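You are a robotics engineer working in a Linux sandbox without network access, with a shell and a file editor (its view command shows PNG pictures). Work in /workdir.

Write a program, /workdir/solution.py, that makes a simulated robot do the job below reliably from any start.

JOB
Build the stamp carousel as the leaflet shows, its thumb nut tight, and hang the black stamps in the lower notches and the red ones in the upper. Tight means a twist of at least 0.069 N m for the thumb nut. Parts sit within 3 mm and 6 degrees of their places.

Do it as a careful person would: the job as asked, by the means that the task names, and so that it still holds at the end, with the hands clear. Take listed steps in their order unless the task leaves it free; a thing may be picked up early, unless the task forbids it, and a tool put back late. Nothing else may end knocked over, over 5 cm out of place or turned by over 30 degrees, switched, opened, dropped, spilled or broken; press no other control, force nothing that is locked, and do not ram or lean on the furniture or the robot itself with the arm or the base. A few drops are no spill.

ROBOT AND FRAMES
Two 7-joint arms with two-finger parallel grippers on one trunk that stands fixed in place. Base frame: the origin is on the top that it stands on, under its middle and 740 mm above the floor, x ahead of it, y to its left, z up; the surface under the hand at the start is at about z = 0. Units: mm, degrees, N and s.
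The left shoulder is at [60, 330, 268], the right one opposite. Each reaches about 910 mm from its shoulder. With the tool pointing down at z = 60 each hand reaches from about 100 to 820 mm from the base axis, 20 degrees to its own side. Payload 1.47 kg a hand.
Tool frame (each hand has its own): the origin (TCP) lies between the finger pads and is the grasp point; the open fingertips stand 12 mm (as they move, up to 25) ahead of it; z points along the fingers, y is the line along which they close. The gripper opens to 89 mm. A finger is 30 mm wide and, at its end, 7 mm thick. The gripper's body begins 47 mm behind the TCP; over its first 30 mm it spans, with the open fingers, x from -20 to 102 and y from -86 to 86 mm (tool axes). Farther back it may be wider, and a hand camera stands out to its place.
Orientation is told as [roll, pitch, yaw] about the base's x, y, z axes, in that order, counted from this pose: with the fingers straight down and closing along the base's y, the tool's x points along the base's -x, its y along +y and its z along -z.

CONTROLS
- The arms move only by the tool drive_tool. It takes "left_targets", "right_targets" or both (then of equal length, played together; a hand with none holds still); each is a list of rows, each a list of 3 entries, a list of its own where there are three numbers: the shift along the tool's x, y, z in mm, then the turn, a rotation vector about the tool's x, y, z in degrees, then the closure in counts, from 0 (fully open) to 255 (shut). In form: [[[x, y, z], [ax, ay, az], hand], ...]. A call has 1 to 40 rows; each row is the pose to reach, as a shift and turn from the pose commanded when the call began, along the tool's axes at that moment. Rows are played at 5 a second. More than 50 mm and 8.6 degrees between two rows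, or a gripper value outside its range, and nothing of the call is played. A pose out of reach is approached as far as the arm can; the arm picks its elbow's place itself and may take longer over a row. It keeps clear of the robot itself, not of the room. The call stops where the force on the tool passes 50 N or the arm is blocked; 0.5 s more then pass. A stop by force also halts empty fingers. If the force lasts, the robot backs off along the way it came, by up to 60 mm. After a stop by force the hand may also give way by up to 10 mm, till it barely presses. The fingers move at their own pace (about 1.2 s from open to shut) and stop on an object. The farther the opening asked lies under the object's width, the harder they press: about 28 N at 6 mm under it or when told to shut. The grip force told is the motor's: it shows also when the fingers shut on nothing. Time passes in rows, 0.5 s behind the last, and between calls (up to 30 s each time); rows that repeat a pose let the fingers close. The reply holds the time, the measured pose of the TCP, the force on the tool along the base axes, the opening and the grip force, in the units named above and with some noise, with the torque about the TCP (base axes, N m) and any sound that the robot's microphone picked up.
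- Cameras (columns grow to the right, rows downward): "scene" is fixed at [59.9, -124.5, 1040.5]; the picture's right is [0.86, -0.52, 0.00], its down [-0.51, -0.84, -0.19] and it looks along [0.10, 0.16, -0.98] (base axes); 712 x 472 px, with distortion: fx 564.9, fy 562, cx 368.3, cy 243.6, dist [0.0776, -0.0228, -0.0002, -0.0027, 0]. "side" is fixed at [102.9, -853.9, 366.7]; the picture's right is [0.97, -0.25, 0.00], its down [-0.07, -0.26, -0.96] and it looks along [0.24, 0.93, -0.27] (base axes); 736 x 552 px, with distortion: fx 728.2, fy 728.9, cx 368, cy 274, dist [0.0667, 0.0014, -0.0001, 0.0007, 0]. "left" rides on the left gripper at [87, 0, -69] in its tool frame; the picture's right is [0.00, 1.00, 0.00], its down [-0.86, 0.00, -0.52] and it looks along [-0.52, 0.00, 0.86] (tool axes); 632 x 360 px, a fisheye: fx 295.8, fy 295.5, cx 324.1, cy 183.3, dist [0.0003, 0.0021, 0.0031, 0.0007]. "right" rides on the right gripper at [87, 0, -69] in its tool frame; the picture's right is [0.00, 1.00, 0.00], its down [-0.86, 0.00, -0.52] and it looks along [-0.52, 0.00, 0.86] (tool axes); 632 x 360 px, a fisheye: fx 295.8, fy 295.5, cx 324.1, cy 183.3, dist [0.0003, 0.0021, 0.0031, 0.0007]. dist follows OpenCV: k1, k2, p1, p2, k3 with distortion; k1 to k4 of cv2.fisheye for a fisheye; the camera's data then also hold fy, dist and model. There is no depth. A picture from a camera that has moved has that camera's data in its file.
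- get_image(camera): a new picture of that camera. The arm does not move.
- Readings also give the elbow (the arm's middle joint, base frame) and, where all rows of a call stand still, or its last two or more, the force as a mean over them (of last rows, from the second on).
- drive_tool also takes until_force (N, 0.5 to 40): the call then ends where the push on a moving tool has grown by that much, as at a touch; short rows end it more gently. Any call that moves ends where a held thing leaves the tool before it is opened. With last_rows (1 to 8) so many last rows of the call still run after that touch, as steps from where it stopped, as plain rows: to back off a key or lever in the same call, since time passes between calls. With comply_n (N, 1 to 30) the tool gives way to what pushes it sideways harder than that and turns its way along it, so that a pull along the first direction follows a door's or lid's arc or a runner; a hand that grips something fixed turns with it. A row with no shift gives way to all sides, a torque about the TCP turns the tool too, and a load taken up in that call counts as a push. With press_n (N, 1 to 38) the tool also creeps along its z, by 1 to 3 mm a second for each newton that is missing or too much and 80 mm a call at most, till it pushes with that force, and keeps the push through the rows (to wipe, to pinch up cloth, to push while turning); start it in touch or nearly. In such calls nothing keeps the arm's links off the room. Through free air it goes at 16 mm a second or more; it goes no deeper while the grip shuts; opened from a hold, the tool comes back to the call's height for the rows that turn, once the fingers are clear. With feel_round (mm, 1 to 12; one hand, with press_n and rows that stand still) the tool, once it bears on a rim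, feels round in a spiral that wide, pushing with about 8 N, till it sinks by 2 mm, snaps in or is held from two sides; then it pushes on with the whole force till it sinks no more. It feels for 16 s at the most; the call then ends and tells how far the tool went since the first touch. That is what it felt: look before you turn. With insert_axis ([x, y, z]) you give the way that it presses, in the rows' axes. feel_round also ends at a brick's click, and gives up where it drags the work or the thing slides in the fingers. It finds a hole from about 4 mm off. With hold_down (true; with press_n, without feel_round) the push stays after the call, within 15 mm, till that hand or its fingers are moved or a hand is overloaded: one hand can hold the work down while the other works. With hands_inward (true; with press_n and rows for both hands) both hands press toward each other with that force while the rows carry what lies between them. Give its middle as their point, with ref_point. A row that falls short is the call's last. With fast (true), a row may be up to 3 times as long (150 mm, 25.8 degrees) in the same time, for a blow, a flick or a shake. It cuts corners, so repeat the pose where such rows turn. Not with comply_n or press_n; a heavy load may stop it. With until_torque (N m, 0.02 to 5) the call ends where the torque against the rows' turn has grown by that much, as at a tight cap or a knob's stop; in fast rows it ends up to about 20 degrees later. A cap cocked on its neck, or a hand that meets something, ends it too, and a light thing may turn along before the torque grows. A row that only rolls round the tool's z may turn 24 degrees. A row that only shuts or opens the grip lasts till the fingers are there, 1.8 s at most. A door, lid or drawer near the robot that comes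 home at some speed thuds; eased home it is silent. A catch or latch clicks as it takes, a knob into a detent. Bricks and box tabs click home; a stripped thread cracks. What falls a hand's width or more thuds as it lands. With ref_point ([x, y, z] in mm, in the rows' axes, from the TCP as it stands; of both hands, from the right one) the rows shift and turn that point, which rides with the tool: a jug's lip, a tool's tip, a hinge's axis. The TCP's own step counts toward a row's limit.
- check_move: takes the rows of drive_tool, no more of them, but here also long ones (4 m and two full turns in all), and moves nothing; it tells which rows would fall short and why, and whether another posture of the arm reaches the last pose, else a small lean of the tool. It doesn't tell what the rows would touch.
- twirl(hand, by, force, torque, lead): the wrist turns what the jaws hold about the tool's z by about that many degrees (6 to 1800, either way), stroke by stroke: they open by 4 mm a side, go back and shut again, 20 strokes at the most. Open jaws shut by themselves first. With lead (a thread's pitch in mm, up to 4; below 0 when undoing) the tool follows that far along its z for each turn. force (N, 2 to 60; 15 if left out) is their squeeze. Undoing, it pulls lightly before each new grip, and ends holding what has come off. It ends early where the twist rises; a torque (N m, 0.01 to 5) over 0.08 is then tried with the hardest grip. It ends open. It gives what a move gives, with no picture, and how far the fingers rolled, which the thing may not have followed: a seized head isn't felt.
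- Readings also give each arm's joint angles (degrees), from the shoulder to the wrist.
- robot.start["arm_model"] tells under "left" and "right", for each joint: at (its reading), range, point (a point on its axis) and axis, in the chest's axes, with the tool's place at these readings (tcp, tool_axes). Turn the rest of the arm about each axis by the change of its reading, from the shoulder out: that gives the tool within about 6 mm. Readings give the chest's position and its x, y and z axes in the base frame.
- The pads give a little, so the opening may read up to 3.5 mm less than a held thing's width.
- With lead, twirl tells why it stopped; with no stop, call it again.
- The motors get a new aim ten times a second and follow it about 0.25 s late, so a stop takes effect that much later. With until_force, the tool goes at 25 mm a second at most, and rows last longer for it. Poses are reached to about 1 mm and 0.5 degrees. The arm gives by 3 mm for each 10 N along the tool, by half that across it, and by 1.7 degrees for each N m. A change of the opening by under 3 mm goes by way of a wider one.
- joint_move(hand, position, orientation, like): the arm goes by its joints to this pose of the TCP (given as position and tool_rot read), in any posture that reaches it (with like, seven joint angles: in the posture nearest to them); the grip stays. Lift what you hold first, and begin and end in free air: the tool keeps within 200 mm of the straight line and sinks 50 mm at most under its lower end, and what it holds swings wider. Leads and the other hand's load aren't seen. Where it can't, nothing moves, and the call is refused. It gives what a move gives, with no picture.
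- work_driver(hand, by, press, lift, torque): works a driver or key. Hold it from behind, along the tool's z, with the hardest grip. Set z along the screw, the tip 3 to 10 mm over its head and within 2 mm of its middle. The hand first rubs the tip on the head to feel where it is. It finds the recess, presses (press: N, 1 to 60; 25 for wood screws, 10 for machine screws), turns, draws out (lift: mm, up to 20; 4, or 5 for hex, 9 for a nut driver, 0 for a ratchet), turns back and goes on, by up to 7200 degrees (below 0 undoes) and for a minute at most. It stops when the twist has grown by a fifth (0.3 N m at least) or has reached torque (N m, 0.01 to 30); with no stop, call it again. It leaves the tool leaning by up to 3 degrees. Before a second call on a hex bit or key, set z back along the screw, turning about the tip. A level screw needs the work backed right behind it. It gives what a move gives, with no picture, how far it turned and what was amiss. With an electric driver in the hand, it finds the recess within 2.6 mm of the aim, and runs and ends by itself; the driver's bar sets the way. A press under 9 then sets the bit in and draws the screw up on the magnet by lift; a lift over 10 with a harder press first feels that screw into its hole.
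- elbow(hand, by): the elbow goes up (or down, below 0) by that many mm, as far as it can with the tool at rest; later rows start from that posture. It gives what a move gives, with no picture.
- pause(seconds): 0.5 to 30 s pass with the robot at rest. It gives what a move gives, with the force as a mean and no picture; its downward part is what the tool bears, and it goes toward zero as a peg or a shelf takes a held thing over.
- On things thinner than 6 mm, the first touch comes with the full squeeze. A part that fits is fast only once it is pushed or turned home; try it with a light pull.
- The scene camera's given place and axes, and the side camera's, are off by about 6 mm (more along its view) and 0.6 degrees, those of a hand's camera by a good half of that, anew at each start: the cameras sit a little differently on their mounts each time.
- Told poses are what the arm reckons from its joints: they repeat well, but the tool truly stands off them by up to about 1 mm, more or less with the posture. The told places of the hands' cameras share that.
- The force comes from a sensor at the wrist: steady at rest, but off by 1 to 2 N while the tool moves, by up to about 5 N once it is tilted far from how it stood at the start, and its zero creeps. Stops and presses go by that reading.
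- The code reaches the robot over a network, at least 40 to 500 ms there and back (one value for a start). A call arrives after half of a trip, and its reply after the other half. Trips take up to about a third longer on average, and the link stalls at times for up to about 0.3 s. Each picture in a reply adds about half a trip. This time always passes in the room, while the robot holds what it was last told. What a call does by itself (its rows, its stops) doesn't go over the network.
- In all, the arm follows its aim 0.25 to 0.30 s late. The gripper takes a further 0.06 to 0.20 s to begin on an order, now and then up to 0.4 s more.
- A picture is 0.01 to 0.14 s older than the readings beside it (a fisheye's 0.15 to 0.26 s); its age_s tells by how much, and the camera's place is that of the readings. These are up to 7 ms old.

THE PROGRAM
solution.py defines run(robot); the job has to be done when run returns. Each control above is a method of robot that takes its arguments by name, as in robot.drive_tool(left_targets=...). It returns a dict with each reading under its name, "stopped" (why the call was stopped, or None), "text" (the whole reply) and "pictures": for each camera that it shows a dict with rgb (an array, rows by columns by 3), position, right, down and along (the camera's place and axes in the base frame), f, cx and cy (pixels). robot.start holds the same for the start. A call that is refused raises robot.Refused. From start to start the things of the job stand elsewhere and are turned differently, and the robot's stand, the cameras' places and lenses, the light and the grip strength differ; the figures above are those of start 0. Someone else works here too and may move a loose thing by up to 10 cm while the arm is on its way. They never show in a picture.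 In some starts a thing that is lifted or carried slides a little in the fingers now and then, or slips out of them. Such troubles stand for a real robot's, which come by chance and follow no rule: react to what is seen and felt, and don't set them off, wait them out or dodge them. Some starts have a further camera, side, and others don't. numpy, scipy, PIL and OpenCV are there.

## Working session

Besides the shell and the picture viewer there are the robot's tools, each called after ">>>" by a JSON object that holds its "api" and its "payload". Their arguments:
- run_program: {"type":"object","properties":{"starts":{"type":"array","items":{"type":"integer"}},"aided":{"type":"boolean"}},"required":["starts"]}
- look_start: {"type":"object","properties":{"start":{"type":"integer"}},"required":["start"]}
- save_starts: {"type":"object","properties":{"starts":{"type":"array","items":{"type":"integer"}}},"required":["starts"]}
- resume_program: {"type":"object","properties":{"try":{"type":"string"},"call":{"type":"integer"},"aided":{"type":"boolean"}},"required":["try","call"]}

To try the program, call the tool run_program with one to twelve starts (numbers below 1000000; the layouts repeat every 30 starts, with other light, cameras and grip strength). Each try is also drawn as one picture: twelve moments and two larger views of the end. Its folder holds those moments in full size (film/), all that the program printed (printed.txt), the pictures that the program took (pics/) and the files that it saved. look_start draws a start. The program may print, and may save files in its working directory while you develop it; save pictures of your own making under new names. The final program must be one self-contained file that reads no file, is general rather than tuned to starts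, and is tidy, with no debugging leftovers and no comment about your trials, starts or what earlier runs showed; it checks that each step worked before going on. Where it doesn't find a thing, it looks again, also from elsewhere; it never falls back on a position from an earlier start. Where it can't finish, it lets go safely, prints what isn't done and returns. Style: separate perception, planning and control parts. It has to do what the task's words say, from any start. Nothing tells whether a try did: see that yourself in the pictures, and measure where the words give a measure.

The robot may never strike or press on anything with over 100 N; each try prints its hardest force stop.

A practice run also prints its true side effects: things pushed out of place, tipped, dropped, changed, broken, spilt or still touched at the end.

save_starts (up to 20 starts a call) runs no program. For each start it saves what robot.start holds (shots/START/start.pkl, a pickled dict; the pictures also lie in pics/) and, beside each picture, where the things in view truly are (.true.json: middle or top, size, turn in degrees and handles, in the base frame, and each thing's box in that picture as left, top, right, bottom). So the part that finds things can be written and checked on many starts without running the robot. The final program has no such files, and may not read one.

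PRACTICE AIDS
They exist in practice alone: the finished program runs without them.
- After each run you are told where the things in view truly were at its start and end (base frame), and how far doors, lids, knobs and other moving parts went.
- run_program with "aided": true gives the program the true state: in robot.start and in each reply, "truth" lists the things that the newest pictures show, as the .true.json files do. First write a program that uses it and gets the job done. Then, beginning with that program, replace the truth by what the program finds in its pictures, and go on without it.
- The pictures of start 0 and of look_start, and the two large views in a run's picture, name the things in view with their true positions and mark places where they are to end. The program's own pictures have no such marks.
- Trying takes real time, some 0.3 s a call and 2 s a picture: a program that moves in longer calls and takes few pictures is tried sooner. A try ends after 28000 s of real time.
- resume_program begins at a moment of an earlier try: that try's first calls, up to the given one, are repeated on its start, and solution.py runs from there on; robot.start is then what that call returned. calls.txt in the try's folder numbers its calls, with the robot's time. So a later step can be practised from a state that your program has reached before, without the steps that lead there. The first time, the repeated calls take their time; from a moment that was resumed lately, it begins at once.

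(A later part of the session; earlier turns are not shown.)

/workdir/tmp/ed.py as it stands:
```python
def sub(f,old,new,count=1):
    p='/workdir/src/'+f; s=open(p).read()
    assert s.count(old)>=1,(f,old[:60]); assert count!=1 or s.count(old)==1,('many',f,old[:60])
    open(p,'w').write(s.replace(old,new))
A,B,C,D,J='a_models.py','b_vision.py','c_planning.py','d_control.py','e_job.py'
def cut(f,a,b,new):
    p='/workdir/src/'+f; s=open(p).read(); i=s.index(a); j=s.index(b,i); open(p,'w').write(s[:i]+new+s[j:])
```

```bash
cd /workdir && show(){ sed -n "$2,$3p" runs/032_start$1/log.txt | sed 's/; the commanded pose is now the measured one//; s/ Tz [-0-9.]*//' | cut -c1-${4:-200}; }; show 138 1283 1340 190
```

```text
1216 1992.4 r drive 376.8,-184.5,122.5,-180.2,15.1 F 0.0,-0.5,-1.4 g 23.9 q 22,-3,-1,138,6,60,18  head pan, tilt: [-9.5, 62.5]
1218 1997.8 r drive 368.9,-19.3,217.5,-180.7,15.0 F -0.4,-0.3,-0.6 g 23.9 q 31,4,9,113,10,75,38  head pan, tilt: [-9.5, 62.5]
1220 IMAGE 189 hang>sight_load
   score sight_load red s 0.84
  # sight_load red s e=-0.6,0.4,-0.8
1221 2000.2 r drive 368.9,-19.8,219.2,-180.7,15.1 F -0.2,-0.5,-1.1 g 23.9 q 31,3,9,113,10,75,38  head pan, tilt: [-9.5, 62.5]
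FAULT drop red stamp hang>slide_home 3
1222 2004.2 r drive until_force=2.5 323.5,-18.4,218.1,-180.7,15.0 F 0.0,-0.6,-0.8 g 23.6 q 33,-3,11,121,11,73,40  head pan, tilt: [-9.5, 62.5]
1223 2005.4 r drive until_force=2.5 323.9,-18.1,218.1,-180.7,15.1 F -0.4,-0.3,-0.3 g 23.6 q 33,-3,11,120,11,73,40 STOP head pan, tilt: [-9.5, 62.5]
1224 2006.5 r drive until_force=2.5 324.0,-18.3,218.1,-180.7,15.1 F -0.1,-0.6,-0.4 g 23.6 q 33,-3,11,120,11,73,40 STOP head pan, tilt: [-9.5, 62.5]
1225 2008.2 r drive 324.0,-18.3,218.0,-180.7,15.0 F 0.0,-0.4,-0.9 g 40.5 q 33,-3,11,120,11,73,40  head pan, tilt: [-9.5, 62.5]
1226 2009.5 r drive 338.8,-19.3,271.2,-180.8,15.0 F -0.2,-0.3,-0.9 g 40.5 q 32,-3,10,112,11,82,40  head pan, tilt: [-9.5, 62.5]
1228 IMAGE 190 hang>slide_home
   score stamp_in red s 0.71
  # slide_home red s e=0.1,0.7,-0.4 | red s e=-10.6,0.1,-0.4
1230 2012.6 r drive 338.1,-19.5,330.4,-180.7,15.0 F 0.0,-0.5,-1.2 g 40.5 q 32,-3,10,103,11,92,42  head pan, tilt: [-9.5, 62.5]
1231 2014.4 r joint 214.6,-205.4,329.6,-180.2,10.1 F -0.1,-0.3,-0.5 g 40.5 q 32,-48,-0,138,5,99,33  head pan, tilt: [-9.5, 62.5]
1233 2016.1 r drive 214.8,-205.0,329.7,-180.2,10.2 F -0.1,-0.3,-0.5 g 44.5 q 32,-48,0,137,5,99,33  head pan, tilt: [-9.5, 62.5]
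1234 2017.0 r drive 214.8,-205.0,330.3,-179.7,9.7 F -0.3,-0.6,-0.8 g 44.5 q 32,-48,0,138,5,99,32  head pan, tilt: [-9.5, 62.5]
  > choose red stamp 215,-205,41 lean 0 az 0 az -180 tilt 15 h 56 open 45  way 0,0,40
1235 2018.8 r drive 214.7,-205.2,183.7,-180.1,10.0 F -0.1,-0.2,-0.6 g 44.5 q 32,-49,0,162,6,76,31  head pan, tilt: [-9.5, 62.5]
1237 IMAGE 191 hang>fetch>pick
   score confirm red s 0.93
   score confirm red s 0.93
  # confirm red s e=-0.5,1.0,-0.4
1238 2021.4 r drive 216.8,-205.3,122.0,-180.0,15.3 F -0.4,-0.2,-1.0 g 44.5 q 32,-37,-2,166,8,64,27  head pan, tilt: [-9.5, 62.5]
1240 IMAGE 192 hang>fetch>pick
   score confirm red s 0.94
   score confirm red s 0.93
  # confirm red s e=-0.4,0.8,-0.4
1241 2025.3 r drive until_force=5 215.6,-204.8,82.0,-180.0,15.2 F -0.1,-0.5,-0.7 g 44.5 q 32,-30,-1,170,9,54,25  head pan, tilt: [-9.5, 62.5]
1243 IMAGE 193 hang>fetch>pick
   score confirm red s 0.85
   score confirm red s 0.91
  # confirm red s e=-0.4,0.8,-0.4
1244 2027.8 r drive until_force=5 216.9,-205.2,82.2,-180.1,15.1 F -0.4,-0.4,-1.0 g 44.5 q 32,-30,-1,170,9,54,25  head pan, tilt: [-9.5, 62.5]
1245 2029.8 r drive 216.8,-205.2,82.1,-180.1,14.6 F -0.3,-0.3,-0.8 g 23.9 q 32,-31,-1,170,9,54,26  head pan, tilt: [-9.5, 62.5]
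1246 2031.1 r drive 216.6,-205.2,121.6,-180.1,15.0 F -0.4,-0.4,-1.4 g 23.9 q 33,-37,-2,166,7,64,28  head pan, tilt: [-9.5, 62.5]
1248 2036.7 r drive 156.0,48.0,122.3,-125.6,14.6 F -0.1,-0.3,-1.2 g 23.9 q 54,4,19,129,4,61,17  head pan, tilt: [-9.5, 62.5]
1249 2042.0 r drive 285.4,65.7,219.4,-90.6,14.6 F -1.1,-0.4,-2.6 g 23.9 q 46,9,18,107,-9,79,-22  head pan, tilt: [-9.5, 62.5]
1251 IMAGE 194 hang>sight_load
   score sight_load red s 0.65
  # sight_load red s e=0.2,-0.4,-0.1
1252 2044.5 r drive 286.5,65.9,219.8,-90.6,14.7 F -2.0,-0.3,-1.2 g 23.9 q 46,9,18,106,-9,79,-22  head pan, tilt: [-9.5, 62.5]
1253 2046.3 r drive until_force=2.5 285.5,47.8,220.7,-90.6,14.8 F -2.6,-1.0,-0.7 g 23.9 q 46,6,18,110,-8,78,-23 STOP head pan, tilt: [-9.5, 62.5]
1254 2048.1 r drive until_force=2.5 288.1,20.5,218.9,-90.7,14.8 F -0.4,-0.5,-0.1 g 23.9 q 44,1,17,116,-8,76,-26  head pan, tilt: [-9.5, 62.5]
1255 2049.2 r drive until_force=2.5 287.8,19.9,221.0,-90.7,14.7 F -1.8,-2.2,-0.9 g 24.3 q 44,1,17,116,-8,76,-26 STOP head pan, tilt: [-9.5, 62.5]
1256 2050.2 r drive until_force=2.5 287.7,20.1,222.6,-90.7,14.7 F -1.8,-2.0,-0.5 g 24.3 q 44,1,17,116,-8,77,-26 STOP head pan, tilt: [-9.5, 62.5]
1257 2051.4 r drive until_force=2.5 288.0,20.2,224.7,-90.7,14.7 F -2.0,-2.3,-0.5 g 24.3 q 44,1,17,115,-8,77,-26 STOP head pan, tilt: [-9.5, 62.5]
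1258 2052.4 r drive until_force=2.5 287.4,19.9,226.1,-90.7,14.8 F -1.7,-2.3,-0.3 g 24.3 q 44,0,17,115,-8,77,-26 STOP head pan, tilt: [-9.5, 62.5]
1259 2053.6 r drive until_force=2.5 287.2,19.8,227.9,-90.7,14.7 F -1.5,-2.5,-0.8 g 24.3 q 44,0,17,115,-7,78,-26 STOP head pan, tilt: [-9.5, 62.5]
1260 2055.7 r drive 286.7,20.3,229.2,-90.7,14.6 F -2.8,-2.1,1.4 g 39.5 q 44,0,17,115,-7,78,-26  head pan, tilt: [-9.5, 62.5]
1261 2057.0 r drive 287.5,34.4,279.4,-90.8,14.6 F 0.1,-0.2,-0.8 g 40.1 q 44,2,18,105,-7,86,-26  head pan, tilt: [-9.5, 62.5]
1263 IMAGE 195 hang>slide_home
   score stamp_in red s 0.00
Setback: the red stamp does not show in its notch.
1265 2061.5 r drive 287.6,34.2,279.2,-90.8,14.6 F 0.1,-0.2,-0.7 g 52.1 q 44,2,18,105,-7,86,-26  head pan, tilt: [-9.5, 62.5]
1267 2063.0 r drive 287.5,33.7,329.7,-90.7,14.7 F 0.1,-0.2,-1.3 g 52.1 q 44,1,18,97,-7,94,-27  head pan, tilt: [-9.5, 62.5]
```

```bash
cd /workdir && ls && ls runs | tail -30 && cat tmp/ev.sh && wc -l src/*.py && cat tmp/e19.py tmp/e20.py tmp/e21.py
```

```text
build.py
cam0.py
dev.py
devwrap.py
ds.py
fit0.py
k1.py
kin0.py
lib0.py
mont.py
pics
runs
shots
solution.py
src
start0
tmp
030_start106
030_start107
030_start108
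030_start109
030_start110
030_start111
031_start110
031_start112
031_start113
031_start114
031_start115
031_start116
031_start117
031_start118
031_start119
031_start120
031_start121
031_start122
032_start130
032_start131
032_start132
032_start133
032_start134
032_start135
032_start136
032_start137
032_start138
032_start139
032_start140
032_start141
#!/bin/bash
# events of a run from the n-th FAULT on
grep -n -E "FAULT|Setback|Neither|Stopping|> choose|> find TAKEN|> truth|Error" runs/$1/log.txt | sed 's/ stamp//; s/Setback: the/SB/; s/ out of the fingers//' | awk -v a=${2:-0} -v b=${3:-999999} -F: '$1>=a && $1<=b' | cut -c1-170
  415 src/a_models.py
  487 src/b_vision.py
  415 src/c_planning.py
  171 src/d_control.py
  541 src/e_job.py
 2029 total
from ed import *
cut(C,'def routes(world, start, goal, gap, held=None):','def ways_up(','''def drawn_out(world, thing):
    """The level shift that takes a held part out from between the discs; none for a part on the post."""
    out = (thing.middle - world.post) * [1, 1, 0]
    return unit(out) * max(LARGE_DISC.radius + 30 - norm(out), 0) * (norm(out) > 20)


def routes(world, start, goal, gap, held=None):
    """Clear paths to the goal: up, across and down.

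    Low ones come first, so that nothing can fall far; a stamp climbs to the upper disc only when it is in front of it.
    """
    front = goal if held is None else shifted(goal, drawn_out(world, held.carried(goal[:3], tool_axes(goal))))
    lowest = start[2] if norm(front - goal) > 5 else max(start[2], goal[2])
    options, least = [], min(clearance(world, [start], gap, held) - 0.5, 0)
    for height in np.arange(lowest, max(lowest, SAFE_HEIGHT) + 30, 30):
        a, b = at_height(start, height), at_height(front, height)
        for way in [[]] if held is None else detours(a, b, world.post):
            length = norm(np.diff([a, *way, b], axis=0)).sum()
            options.append((height + length / 8, [a, a, *way, b, b, front, goal]))
    for _, route in sorted(options, key=lambda option: option[0]):
        if clearance(world, route, gap, held) > least and clearance(world, route[2:], gap, held) > 0:
            yield route


''')
s=open(C).read(); old='''def drawn_out(world, thing):
    """The level shift that takes a held part out from between the discs; none for a part on the post."""
    out = (thing.middle - world.post) * [1, 1, 0]
    return unit(out) * max(LARGE_DISC.radius + 30 - norm(out), 0) * (norm(out) > 20)


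def notch_yaw'''
sub(C,old,'def notch_yaw')
sub(J,'routes(self.world, arm.pose, goal, arm.gap, arm.held), 4)','routes(self.world, arm.pose, goal, arm.gap, arm.held), 8)')
from ed import *
old='''def drawn_out(world, thing):
    """The level shift that takes a held part out from between the discs; none for a part on the post."""
    out = (thing.middle - world.post) * [1, 1, 0]
    return unit(out) * max(LARGE_DISC.radius + 30 - norm(out), 0) * (norm(out) > 20)


def notch_yaw'''
sub(C,old,'def notch_yaw')
sub(J,'routes(self.world, arm.pose, goal, arm.gap, arm.held), 4)','routes(self.world, arm.pose, goal, arm.gap, arm.held), 8)')
from ed import *
cut(C,'    front = goal if held is None','    for _, route in sorted(options','''    outside = goal if held is None else shifted(goal, drawn_out(world, held.carried(goal[:3], tool_axes(goal))))
    lowest = start[2] if norm(outside - goal) > 5 else max(start[2], goal[2])
    options, least = [], min(clearance(world, [start], gap, held) - 0.5, 0)
    for height in np.arange(lowest, max(lowest, SAFE_HEIGHT) + 30, 30):
        front = outside if height < goal[2] else goal
        a, b = at_height(start, height), at_height(front, height)
        for way in [[]] if held is None else detours(a, b, world.post):
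            length = norm(np.diff([a, *way, b], axis=0)).sum()
            options.append((height + length / 8, [a, a, *way, b, b, front, goal]))
''')
```

```bash
cd /workdir && cat src/c_planning.py
```

```text
# ======================================================================================
# Planning: grips, free places and clear paths
# ======================================================================================

SAFE_HEIGHT = 330.0
POST_TOP = BOARD_TOP + FOOT.height
LEAST_TILT, MOST_TILT = -60.0, 48.0
SIGNS = {'left': 1, 'right': -1}

# Each arm's way out of the other's reach, from beside the board to its parking place.
WAY_OUT = {'left': np.array([(400, 330, 350, 120, 0), (370, 867, 350, 120, 0), (-200, 780, 380, 240, 0)], float),
           'right': np.array([(400, -330, 350, -120, 0), (370, -867, 350, -120, 0)], float)}


@dataclass
class Grip:
    """How a part is held for mounting. The tilt keeps the palm clear of the post and the discs."""
    side: str
    azimuth: float   # where the hand likes to point
    tilt: float
    height: float    # of the gripped point on the part's axis
    width: float
    pad: tuple       # that point's place in the tool's frame
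    sag: float       # how far the part may slide down unseen

    @property
    def opening(self):
        return opening_round(self.width)

    def grasp(self, azimuth):
        return Grasp(azimuth, self.tilt, self.pad, self.height, self.width, self.opening)


GRIPS = {SLEEVE: Grip('left', 250, 40, 47, 18, (-2, 0, 12), 30),
         LARGE_DISC: Grip('left', 240, 35, 12, 24, (9.6, 0, 20.8), 8),
         SMALL_DISC: Grip('left', 255, 5, 13, 24, (0, 0, 18), 8),
         NUT: Grip('right', -215, 0, 28, 31, (0, 0, 18), 8),
         BLACK_STAMP: Grip('right', -180, 15, 56, 24, (3, 0, 18), 8),
         RED_STAMP: Grip('right', -180, 15, 56, 24, (3, 0, 18), 8)}


STRAIGHT_UP = (UP * 40,)


@dataclass
class Grasp:
    """A way to take a part. A makeshift hold is good for moving it aside and no more."""
    azimuth: float
    tilt: float
    pad: tuple
    height: float
    width: float
    opening: float
    makeshift: bool = False
    way: tuple = STRAIGHT_UP   # the shifts by which the hand leaves with the part, and comes to it

    def pose(self, thing):
        return pose_for(np.array(self.pad), thing.at(self.height), self.azimuth, self.tilt)

    def approach(self, thing):
        """The poses from a look from above down to the grasp."""
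        height = thing.skin[:, 2].max() + 110 if self.way is STRAIGHT_UP else SAFE_HEIGHT - 50
        above = np.r_[(thing.middle + self.way[-1])[:2], height, self.azimuth, np.clip(self.tilt, -10, 10)]
        grasp = self.pose(thing)
        return [above, *(shifted(grasp, shift) for shift in self.way[::-1]), grasp]


def opening_round(width):
    return float(np.clip(width + 21, 45, 89))


def pose_for(tool_point, point, azimuth, tilt):
    """The pose that brings a point of the tool to a point in the room."""
    turned = np.array([0, 0, 0, azimuth, tilt], float)
    return np.r_[point - tool_axes(turned) @ tool_point, azimuth, tilt]


def shifted(pose, shift):
    return pose + np.r_[shift, 0, 0]


def raised(pose, by):
    return shifted(pose, UP * by)


def at_height(pose, height):
    return raised(pose, height - pose[2])


def backed_off(pose, by):
    return shifted(pose, -by * tool_axes(pose)[:, 2])


def righting_tilt(held):
    """The tool's tilt at which the held part stands upright."""
    return np.degrees(np.arctan2(-held.axis[0], -held.axis[2]))


def upright_pose(held, origin, azimuth):
    return pose_for(held.origin, origin, azimuth, righting_tilt(held))


def spread(poses, step, turn):
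    """Poses along the path after its first, at most step mm and turn degrees apart."""
    path = []
    for a, b in zip(poses, poses[1:]):
        count = int(max(norm((b - a)[:3]) / step, norm((b - a)[3:]) / turn)) + 1
        path.extend(np.linspace(a, b, count + 1)[1:])


def azimuths(side, near, through=None, period=15):
    """The azimuths that the wrist allows, a period apart, the nearest first."""
    through = near if through is None else through
    every = through + period * np.arange(-720 // period, 720 // period)
    return sorted(every[abs(SIGNS[side] * every - 135) <= 195], key=lambda azimuth: abs(azimuth - near))


def clearance(world, poses, gap, held=None, but=None, verge=0.0, margin=0.0):
    """The least room along the path for the hand and what it holds; below zero they touch.

    Whatever stands round the bare table counts as a steep slope that begins verge mm beyond it.
    Things count as larger by the margin; the part given as but is no obstacle.
    """
    path = np.vstack([poses[0], *spread(poses, 8, 4)])
    balls = hand_balls(gap)
    if held is not None:
        balls = np.vstack([balls, np.c_[held.skin, np.full(len(held.skin), 6.0)]])
    points = path[:, None, :3] + balls[:, :3] @ tool_axes(path).transpose(0, 2, 1)
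    points, radii = points.reshape(-1, 3), np.tile(balls[:, 3], len(path))
    height = points[:, 2]
    floor = np.where(world.board.beyond(points) < 5, BOARD_TOP, 0)
    slope = np.maximum((height - 1.5 * (world.board.off_table(points) - verge)) / 1.8, height - 255)
    room = (np.minimum(height - floor, slope) - radii).min()
    for thing in [*world.things(but), *world.pegs, *STAND]:
        near = norm(points - thing.middle) - radii < thing.shape.radius + thing.shape.height / 2 + 10
        if near.any():
            room = min(room, (distance_to(thing, points[near]) - radii[near]).min() - margin)
    return room


def detours(start, goal, post):
    """Level ways between two poses: straight, and round the post either way."""
    yield []
    (first, last), (begin, end) = zip(*[(norm((p[:3] - post)[:2]), azimuth_of(p[:3] - post)) for p in (start, goal)])
    short = wrap(end - begin)
    for sweep, facing in itertools.product((short, short - np.copysign(360, short)), (False, True)):
        way = []
        for share in np.linspace(0, 1, int(abs(sweep) / 25) + 2):
            pose = start + share * (goal - start)
            pose[:2] = (post + heading(begin + share * sweep) * max(135, first + share * (last - first)))[:2]
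            if facing:
                pose[3] = goal[3] - (1 - share) * sweep
            way.append(pose)
        yield way


def drawn_out(world, thing):
    """The level shift that takes a held part out from between the discs; none for a part on the post."""
    out = (thing.middle - world.post) * [1, 1, 0]
    return unit(out) * max(LARGE_DISC.radius + 30 - norm(out), 0) * (norm(out) > 20)


def routes(world, start, goal, gap, held=None):
    """Clear paths to the goal: up, across and down.

    Low ones come first, so that nothing can fall far; a stamp climbs to the upper disc only when it is in front of it.
    """
    outside = goal if held is None else shifted(goal, drawn_out(world, held.carried(goal[:3], tool_axes(goal))))
    lowest = start[2] if norm(outside - goal) > 5 else max(start[2], goal[2])
    options, least = [], min(clearance(world, [start], gap, held) - 0.5, 0)
    for height in np.arange(lowest, max(lowest, SAFE_HEIGHT) + 30, 30):
        front = outside if height < goal[2] else goal
        a, b = at_height(start, height), at_height(front, height)
        for way in [[]] if held is None else detours(a, b, world.post):
            length = norm(np.diff([a, *way, b], axis=0)).sum()
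            options.append((height + length / 8, [a, a, *way, b, b, front, goal]))
    for _, route in sorted(options, key=lambda option: option[0]):
        if clearance(world, route, gap, held) > least and clearance(world, route[2:], gap, held) > 0:
            yield route


def ways_up(world, trail, gap, held, shoulder):
    """Ways for the hand from the end of its trail into free air, the clear ones first.

    It rises where it is, after backing off, or after going back along the trail; a stretched arm draws in as it rises.
    """
    pose, blocked = trail[-1], []
    least = min(clearance(world, [pose], gap, held), 0) - 1
    for way in ([pose], [pose, backed_off(pose, 55)], *(trail[:-k - 1:-1] for k in range(2, len(trail) + 1))):
        top = at_height(way[-1], SAFE_HEIGHT)
        for end in (top, shifted(top, 80 * unit((shoulder - top[:3]) * [1, 1, 0]))):
            if clearance(world, [*way, end], gap, held) > least:
                yield [*way, end]
            else:
                blocked.append([*way, end])
    yield from blocked


def mounting_grasps(thing):
    grip = GRIPS[thing.shape]
    return [grip.grasp(azimuth) for azimuth in azimuths(grip.side, grip.azimuth) if thing.lean < UPRIGHT]


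def pad_point(thing, height, tilt, aside=0.0):
    """The point of the pads that meets the part's axis at that height with the fingertips off the ground."""
    depth = 6.5 if thing.shape.notches else np.clip(thing.at(height)[2] - thing.skin[:, 2].min() - 3, 7, 11)
    x, t = np.clip(9.6 * np.clip(tilt / 35, -1, 1) + aside, -12, 12), np.radians(tilt)
    return x, 0, 25 - (depth - (15 * np.sign(t) - x) * np.sin(t)) / np.cos(t)


def moving_grasps(thing, side):
    """Ways to take a part by its proper grip however it lies; first those from which it can be stood up."""
    grip, near = GRIPS[thing.shape], SIGNS[side] * 190
    ways = azimuths(side, near, period=30) if thing.on_end else azimuths(side, near, azimuth_of(thing.axis), 180)
    leans = [np.degrees(np.arctan2(thing.axis @ heading(azimuth), thing.axis[2])) for azimuth in ways]
    options = [(azimuth, righting - lean) for righting in (grip.tilt, 42, -57)
               for azimuth, lean in zip(ways, leans) if -58 < righting - lean < 43]
    options += [(azimuth, tilt) for tilt in ((40, -55) if thing.lean > 150 else (0, 25, -25)) for azimuth in ways]
    return [Grasp(azimuth, tilt, pad_point(thing, grip.height, tilt), grip.height, grip.width, grip.opening)
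            for azimuth, tilt in options]


def pinch(thing, azimuth, tilt, height, aside):
    """A makeshift hold near that height of the part's axis, opened just enough for what comes between the fingers."""
    x, _, z = pad_point(thing, height, tilt, aside)
    local = (thing.skin - thing.at(height)) @ tool_axes(np.array([0, 0, 0, azimuth, tilt]))
    between = local[abs(local[:, 0] + x) < 20, 1]
    width = np.ptp(between)
    return Grasp(azimuth, tilt, (x, width / 2 - between.max(), z), height, width, min(width + 14, 89), makeshift=True)


def makeshift_grasps(thing, side):
    """Any hold on a small part: across or along it, or between the two, at either end or in the middle."""
    heights = [GRIPS[thing.shape].height, *((6, thing.shape.height / 2) if thing.lying else ())]
    swings = () if thing.shape.notches else (0, 90, 20, -20, 70, -70, 45, -45)
    for aside, swing, tilt in itertools.product((0, -10, 10), swings, (0, 25, -25, 12, -12, 39, -42, -55)):
        for azimuth in azimuths(side, SIGNS[side] * 190, azimuth_of(thing.axis) + swing, 180):
            yield from (pinch(thing, azimuth, tilt, height, aside) for height in heights)


def comes_free(world, thing, way):
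    """Whether a part that is shifted that way and then lifted passes the carousel and the mast."""
    def room(shifts):
        return np.array([distance_to(other, thing.skin[::2] + shifts[:, None]).min() for other in world.carousel + STAND])

    least = np.minimum(room(np.zeros((1, 3))), 0) - 1.5
    return thing not in world.loose or (room(spread([0 * UP, *way, way[-1] + UP * 200], 5, 1)) > least).all()


def ways_out(world, thing):
    """The ways by which a part comes free: straight up, or a little up and away from the post or the mast."""
    out = min(((thing.middle - centre) * [1, 1, 0] for centre in (world.post, STAND[0].origin)), key=norm)
    ways = [(UP * lift, UP * lift + heading(azimuth_of(out) + aside) * (150 - norm(out)))
            for lift in (6, 26) for aside in (0, -25, 25) if 20 < norm(out) < 130]
    return [way for way in (STRAIGHT_UP, *ways) if comes_free(world, thing, way)]


def clear_grasps(world, thing, grasps):
    """Those of the grasps that the open hand can come to and shut in, each with its way in and out."""
    ways, failed = ways_out(world, thing), [grasp for grasp in world.misses(thing) if grasp]
    for grasp in grasps:
        if any(abs(wrap(grasp.azimuth - old.azimuth)) < 20 and abs(grasp.tilt - old.tilt) < 10 for old in failed):
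            continue
        pose, but = grasp.pose(thing), None if grasp.makeshift else thing
        leeway = {'verge': 8} if grasp.makeshift else {'margin': 3 if thing in world.loose else 0}
        stages = (grasp.opening, but), ((grasp.opening + grasp.width) / 2, thing), (grasp.width, thing)
        if all(clearance(world, [pose], gap, None, passed, **leeway) > -0.5 for gap, passed in stages):
            backward = UP * 6, UP * 6 - 120 * tool_axes(pose)[:, 2]
            for way in [*ways, backward] if grasp.makeshift and comes_free(world, thing, backward) else ways:
                path = replace(grasp, way=way).approach(thing)
                if clearance(world, [at_height(path[0], SAFE_HEIGHT), *path], grasp.opening, None, but, **leeway) > -0.5:
                    yield replace(grasp, way=way)
                    break


def neighbours(world, thing):
    """The part itself and the loose parts that may be in a hand's way to it, the nearest first."""
    gaps = {other: distance_to(other, thing.skin).min() for other in world.loose if other is not thing}
    return [thing, *sorted((other for other in gaps if gaps[other] < 90), key=gaps.get)]


def free_spots(world, shape, near):
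    """Roomy places on the board, away from the carousel and not far from a point; the best first."""
    spots = world.board.grid(10, -35)
    room = np.min([norm((spots[:, None] - thing.skin[::4])[..., :2]).min(1)
                   for thing in [*world.things(), *world.pegs]], axis=0) - shape.radius
    usable = (room > 12) & (norm(spots - world.post) > 160)
    worth = np.minimum(room, 90) - 0.1 * norm(spots - near) - 0.3 * np.maximum(world.board.beyond(spots) + 90, 0)
    chosen = []
    for spot in spots[usable][np.argsort(-worth[usable])]:
        if len(chosen) < 8 and all(norm(spot - other) > 50 for other in chosen):
            chosen.append(spot)
    return chosen


def resting_poses(world, held, side, start, gap, as_it_lay):
    """Poses that set the held part on a free spot: upright if the hand can, else lying handily."""
    tilt, near = start[4] if as_it_lay else righting_tilt(held), start[3]
    if not LEAST_TILT <= tilt <= MOST_TILT:
        lying = np.copysign(held.shape.rests[0][0], tilt)
        tilt, near = np.clip(tilt - lying, LEAST_TILT, 42), SIGNS[side] * (30 if lying > 0 else 210)
    for spot, azimuth in itertools.product(free_spots(world, held.shape, start[:3]), azimuths(side, near, period=30)):
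        pose = pose_for(held.middle, spot, azimuth, tilt)
        balls = hand_balls(0)[:3]
        lowest = min(held.carried(pose[:3], tool_axes(pose)).skin[:, 2].min(),
                     (pose[2] + balls[:, :3] @ tool_axes(pose)[2] - balls[:, 3]).min())
        pose = raised(pose, BOARD_TOP - lowest)
        if clearance(world, [at_height(pose, SAFE_HEIGHT), raised(pose, 1)], opening_round(gap)) > 0:
            yield pose


def notch_yaw(world):
    """Where a notch of each disc is to point: along the board, and above one of the lower disc's."""
    along = azimuth_of(world.board.axes[:, 0])
    return along - turn_to(world.landmark, along)


def turn_to(thing, yaw):
    """The least turn that points one of the part's notches, if it has any, toward the yaw."""
    return wrap(yaw - thing.yaw, 360 / thing.shape.notches[0]) if thing.shape.notches else 0.0


def poses_on_post(world, held, yaw):
    """Poses that seat the held part on the post; a disc gets a notch toward the yaw."""
    grip, seat = GRIPS[held.shape], world.next_seat().origin
    ways = azimuths(grip.side, -110 if held.shape is NUT else grip.azimuth)
    if held.shape.notches:
        ways = azimuths(grip.side, grip.azimuth, yaw - yaw_in_hand(held), 360 // held.shape.notches[0])
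    for azimuth in ways:
        pose = upright_pose(held, seat, azimuth)
        if clearance(world, [over_post(pose, seat, held.shape), pose], grip.opening) > -2:
            yield pose


def yaw_in_hand(held):
    """The held part's yaw when it is upright and the tool's azimuth is zero."""
    return held.carried(np.zeros(3), tool_axes(upright_pose(held, np.zeros(3), 0))).yaw


def over_post(pose, seat, shape):
    return raised(pose, POST_TOP + 15 + GRIPS[shape].sag - seat[2])


# A stamp comes to its notch from this far out, with the disc at the middle of its neck.
ENTRY_OUT, ENTRY_UP, RELEASE_GAP = 45.0, 12.0, 40.0


def entry_of(seat):
    return seat.origin + heading(seat.yaw) * ENTRY_OUT + UP * ENTRY_UP


def poses_at_notch(world, held, notch, near):
    """Poses at the notch's entry and at its end, the hand facing the post as nearly as it can."""
    seat = world.seat_in(notch)
    for aside in (0, -15, 15, -30, 30):
        for azimuth in azimuths('right', near, seat.yaw + 180 + aside, 360):
            poses = [upright_pose(held, origin, azimuth) for origin in (entry_of(seat), seat.origin)]
            if clearance(world, poses, RELEASE_GAP) > 0:
                yield poses


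def askew(world, notch):
    """Whether the stamp in the notch hangs short of its end."""
    seat = world.seat_in(notch)
    return seat.local(world.hung[notch].origin)[0] > 2.0


def in_the_way(world, notch):
    """The loose parts that a stamp would meet on its way into the notch."""
    seat = world.seat_in(notch)
    swept = np.vstack([seat.skin + shift for shift in np.linspace(0, entry_of(seat) - seat.origin, 6)])
    return [thing for thing in world.loose if distance_to(thing, swept).min() < 12]


def poses_above(point, side, height=290.0):
    """Poses from which the hand camera sees the table round a point from three sides."""
    return [np.r_[point[:2], height, SIGNS[side] * azimuth, -10] for azimuth in (110, 190, 270)]


def close_poses(board, side):
    """Low and slanting looks at a hand's half of the board, which show how its camera sits."""
    sign = SIGNS[side]
    return [np.r_[board.place(sign * along)[:2], height, sign * azimuth, tilt]
            for along, height, azimuth, tilt in ((105, 150, 265, 35), (235, 135, 235, 0), (190, 135, 160, 20))]


def poses_round_carousel(post, side):
    """Slanting looks at the carousel from three sides, which reach under its discs."""
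    return [np.r_[(post - heading(azimuth) * 130)[:2], 190, azimuth, 25]
            for azimuth in SIGNS[side] * np.array([270.0, 180.0, 90.0])]


def stations(board):
    """Points to look round for a lost part: along the board, then beside it."""
    return [board.place(along, across) for along, across in
            ((-220, 0), (0, 0), (220, 0), (-400, 0), (400, 0), *itertools.product((-260, 0, 260), (-170, 170)))]


def places_near(centre, radius):
    return MAP[norm((MAP - centre)[..., :2]) < radius]


def resting_places(world, centre, radius):
    """Where a part's underside can be near a point: on the board, the bare table, a disc or the post."""
    flat = places_near(centre, radius)
    outside = world.board.beyond(flat)
    places = [flat[outside < 8] + UP * BOARD_TOP, flat[(outside > -8) & (world.board.off_table(flat) < 5)]]
    for disc in (thing for thing in world.things() if thing.shape.notches):
        places.append(flat[norm((flat - disc.origin)[:, :2]) < disc.shape.radius] + UP * disc.at(PLATE_TOP)[2])
    if 0 < len(world.tower) < len(STACK):
        places.append(world.post + UP * FOOT.bounds[1:, 2:])
    return np.vstack(places)
```

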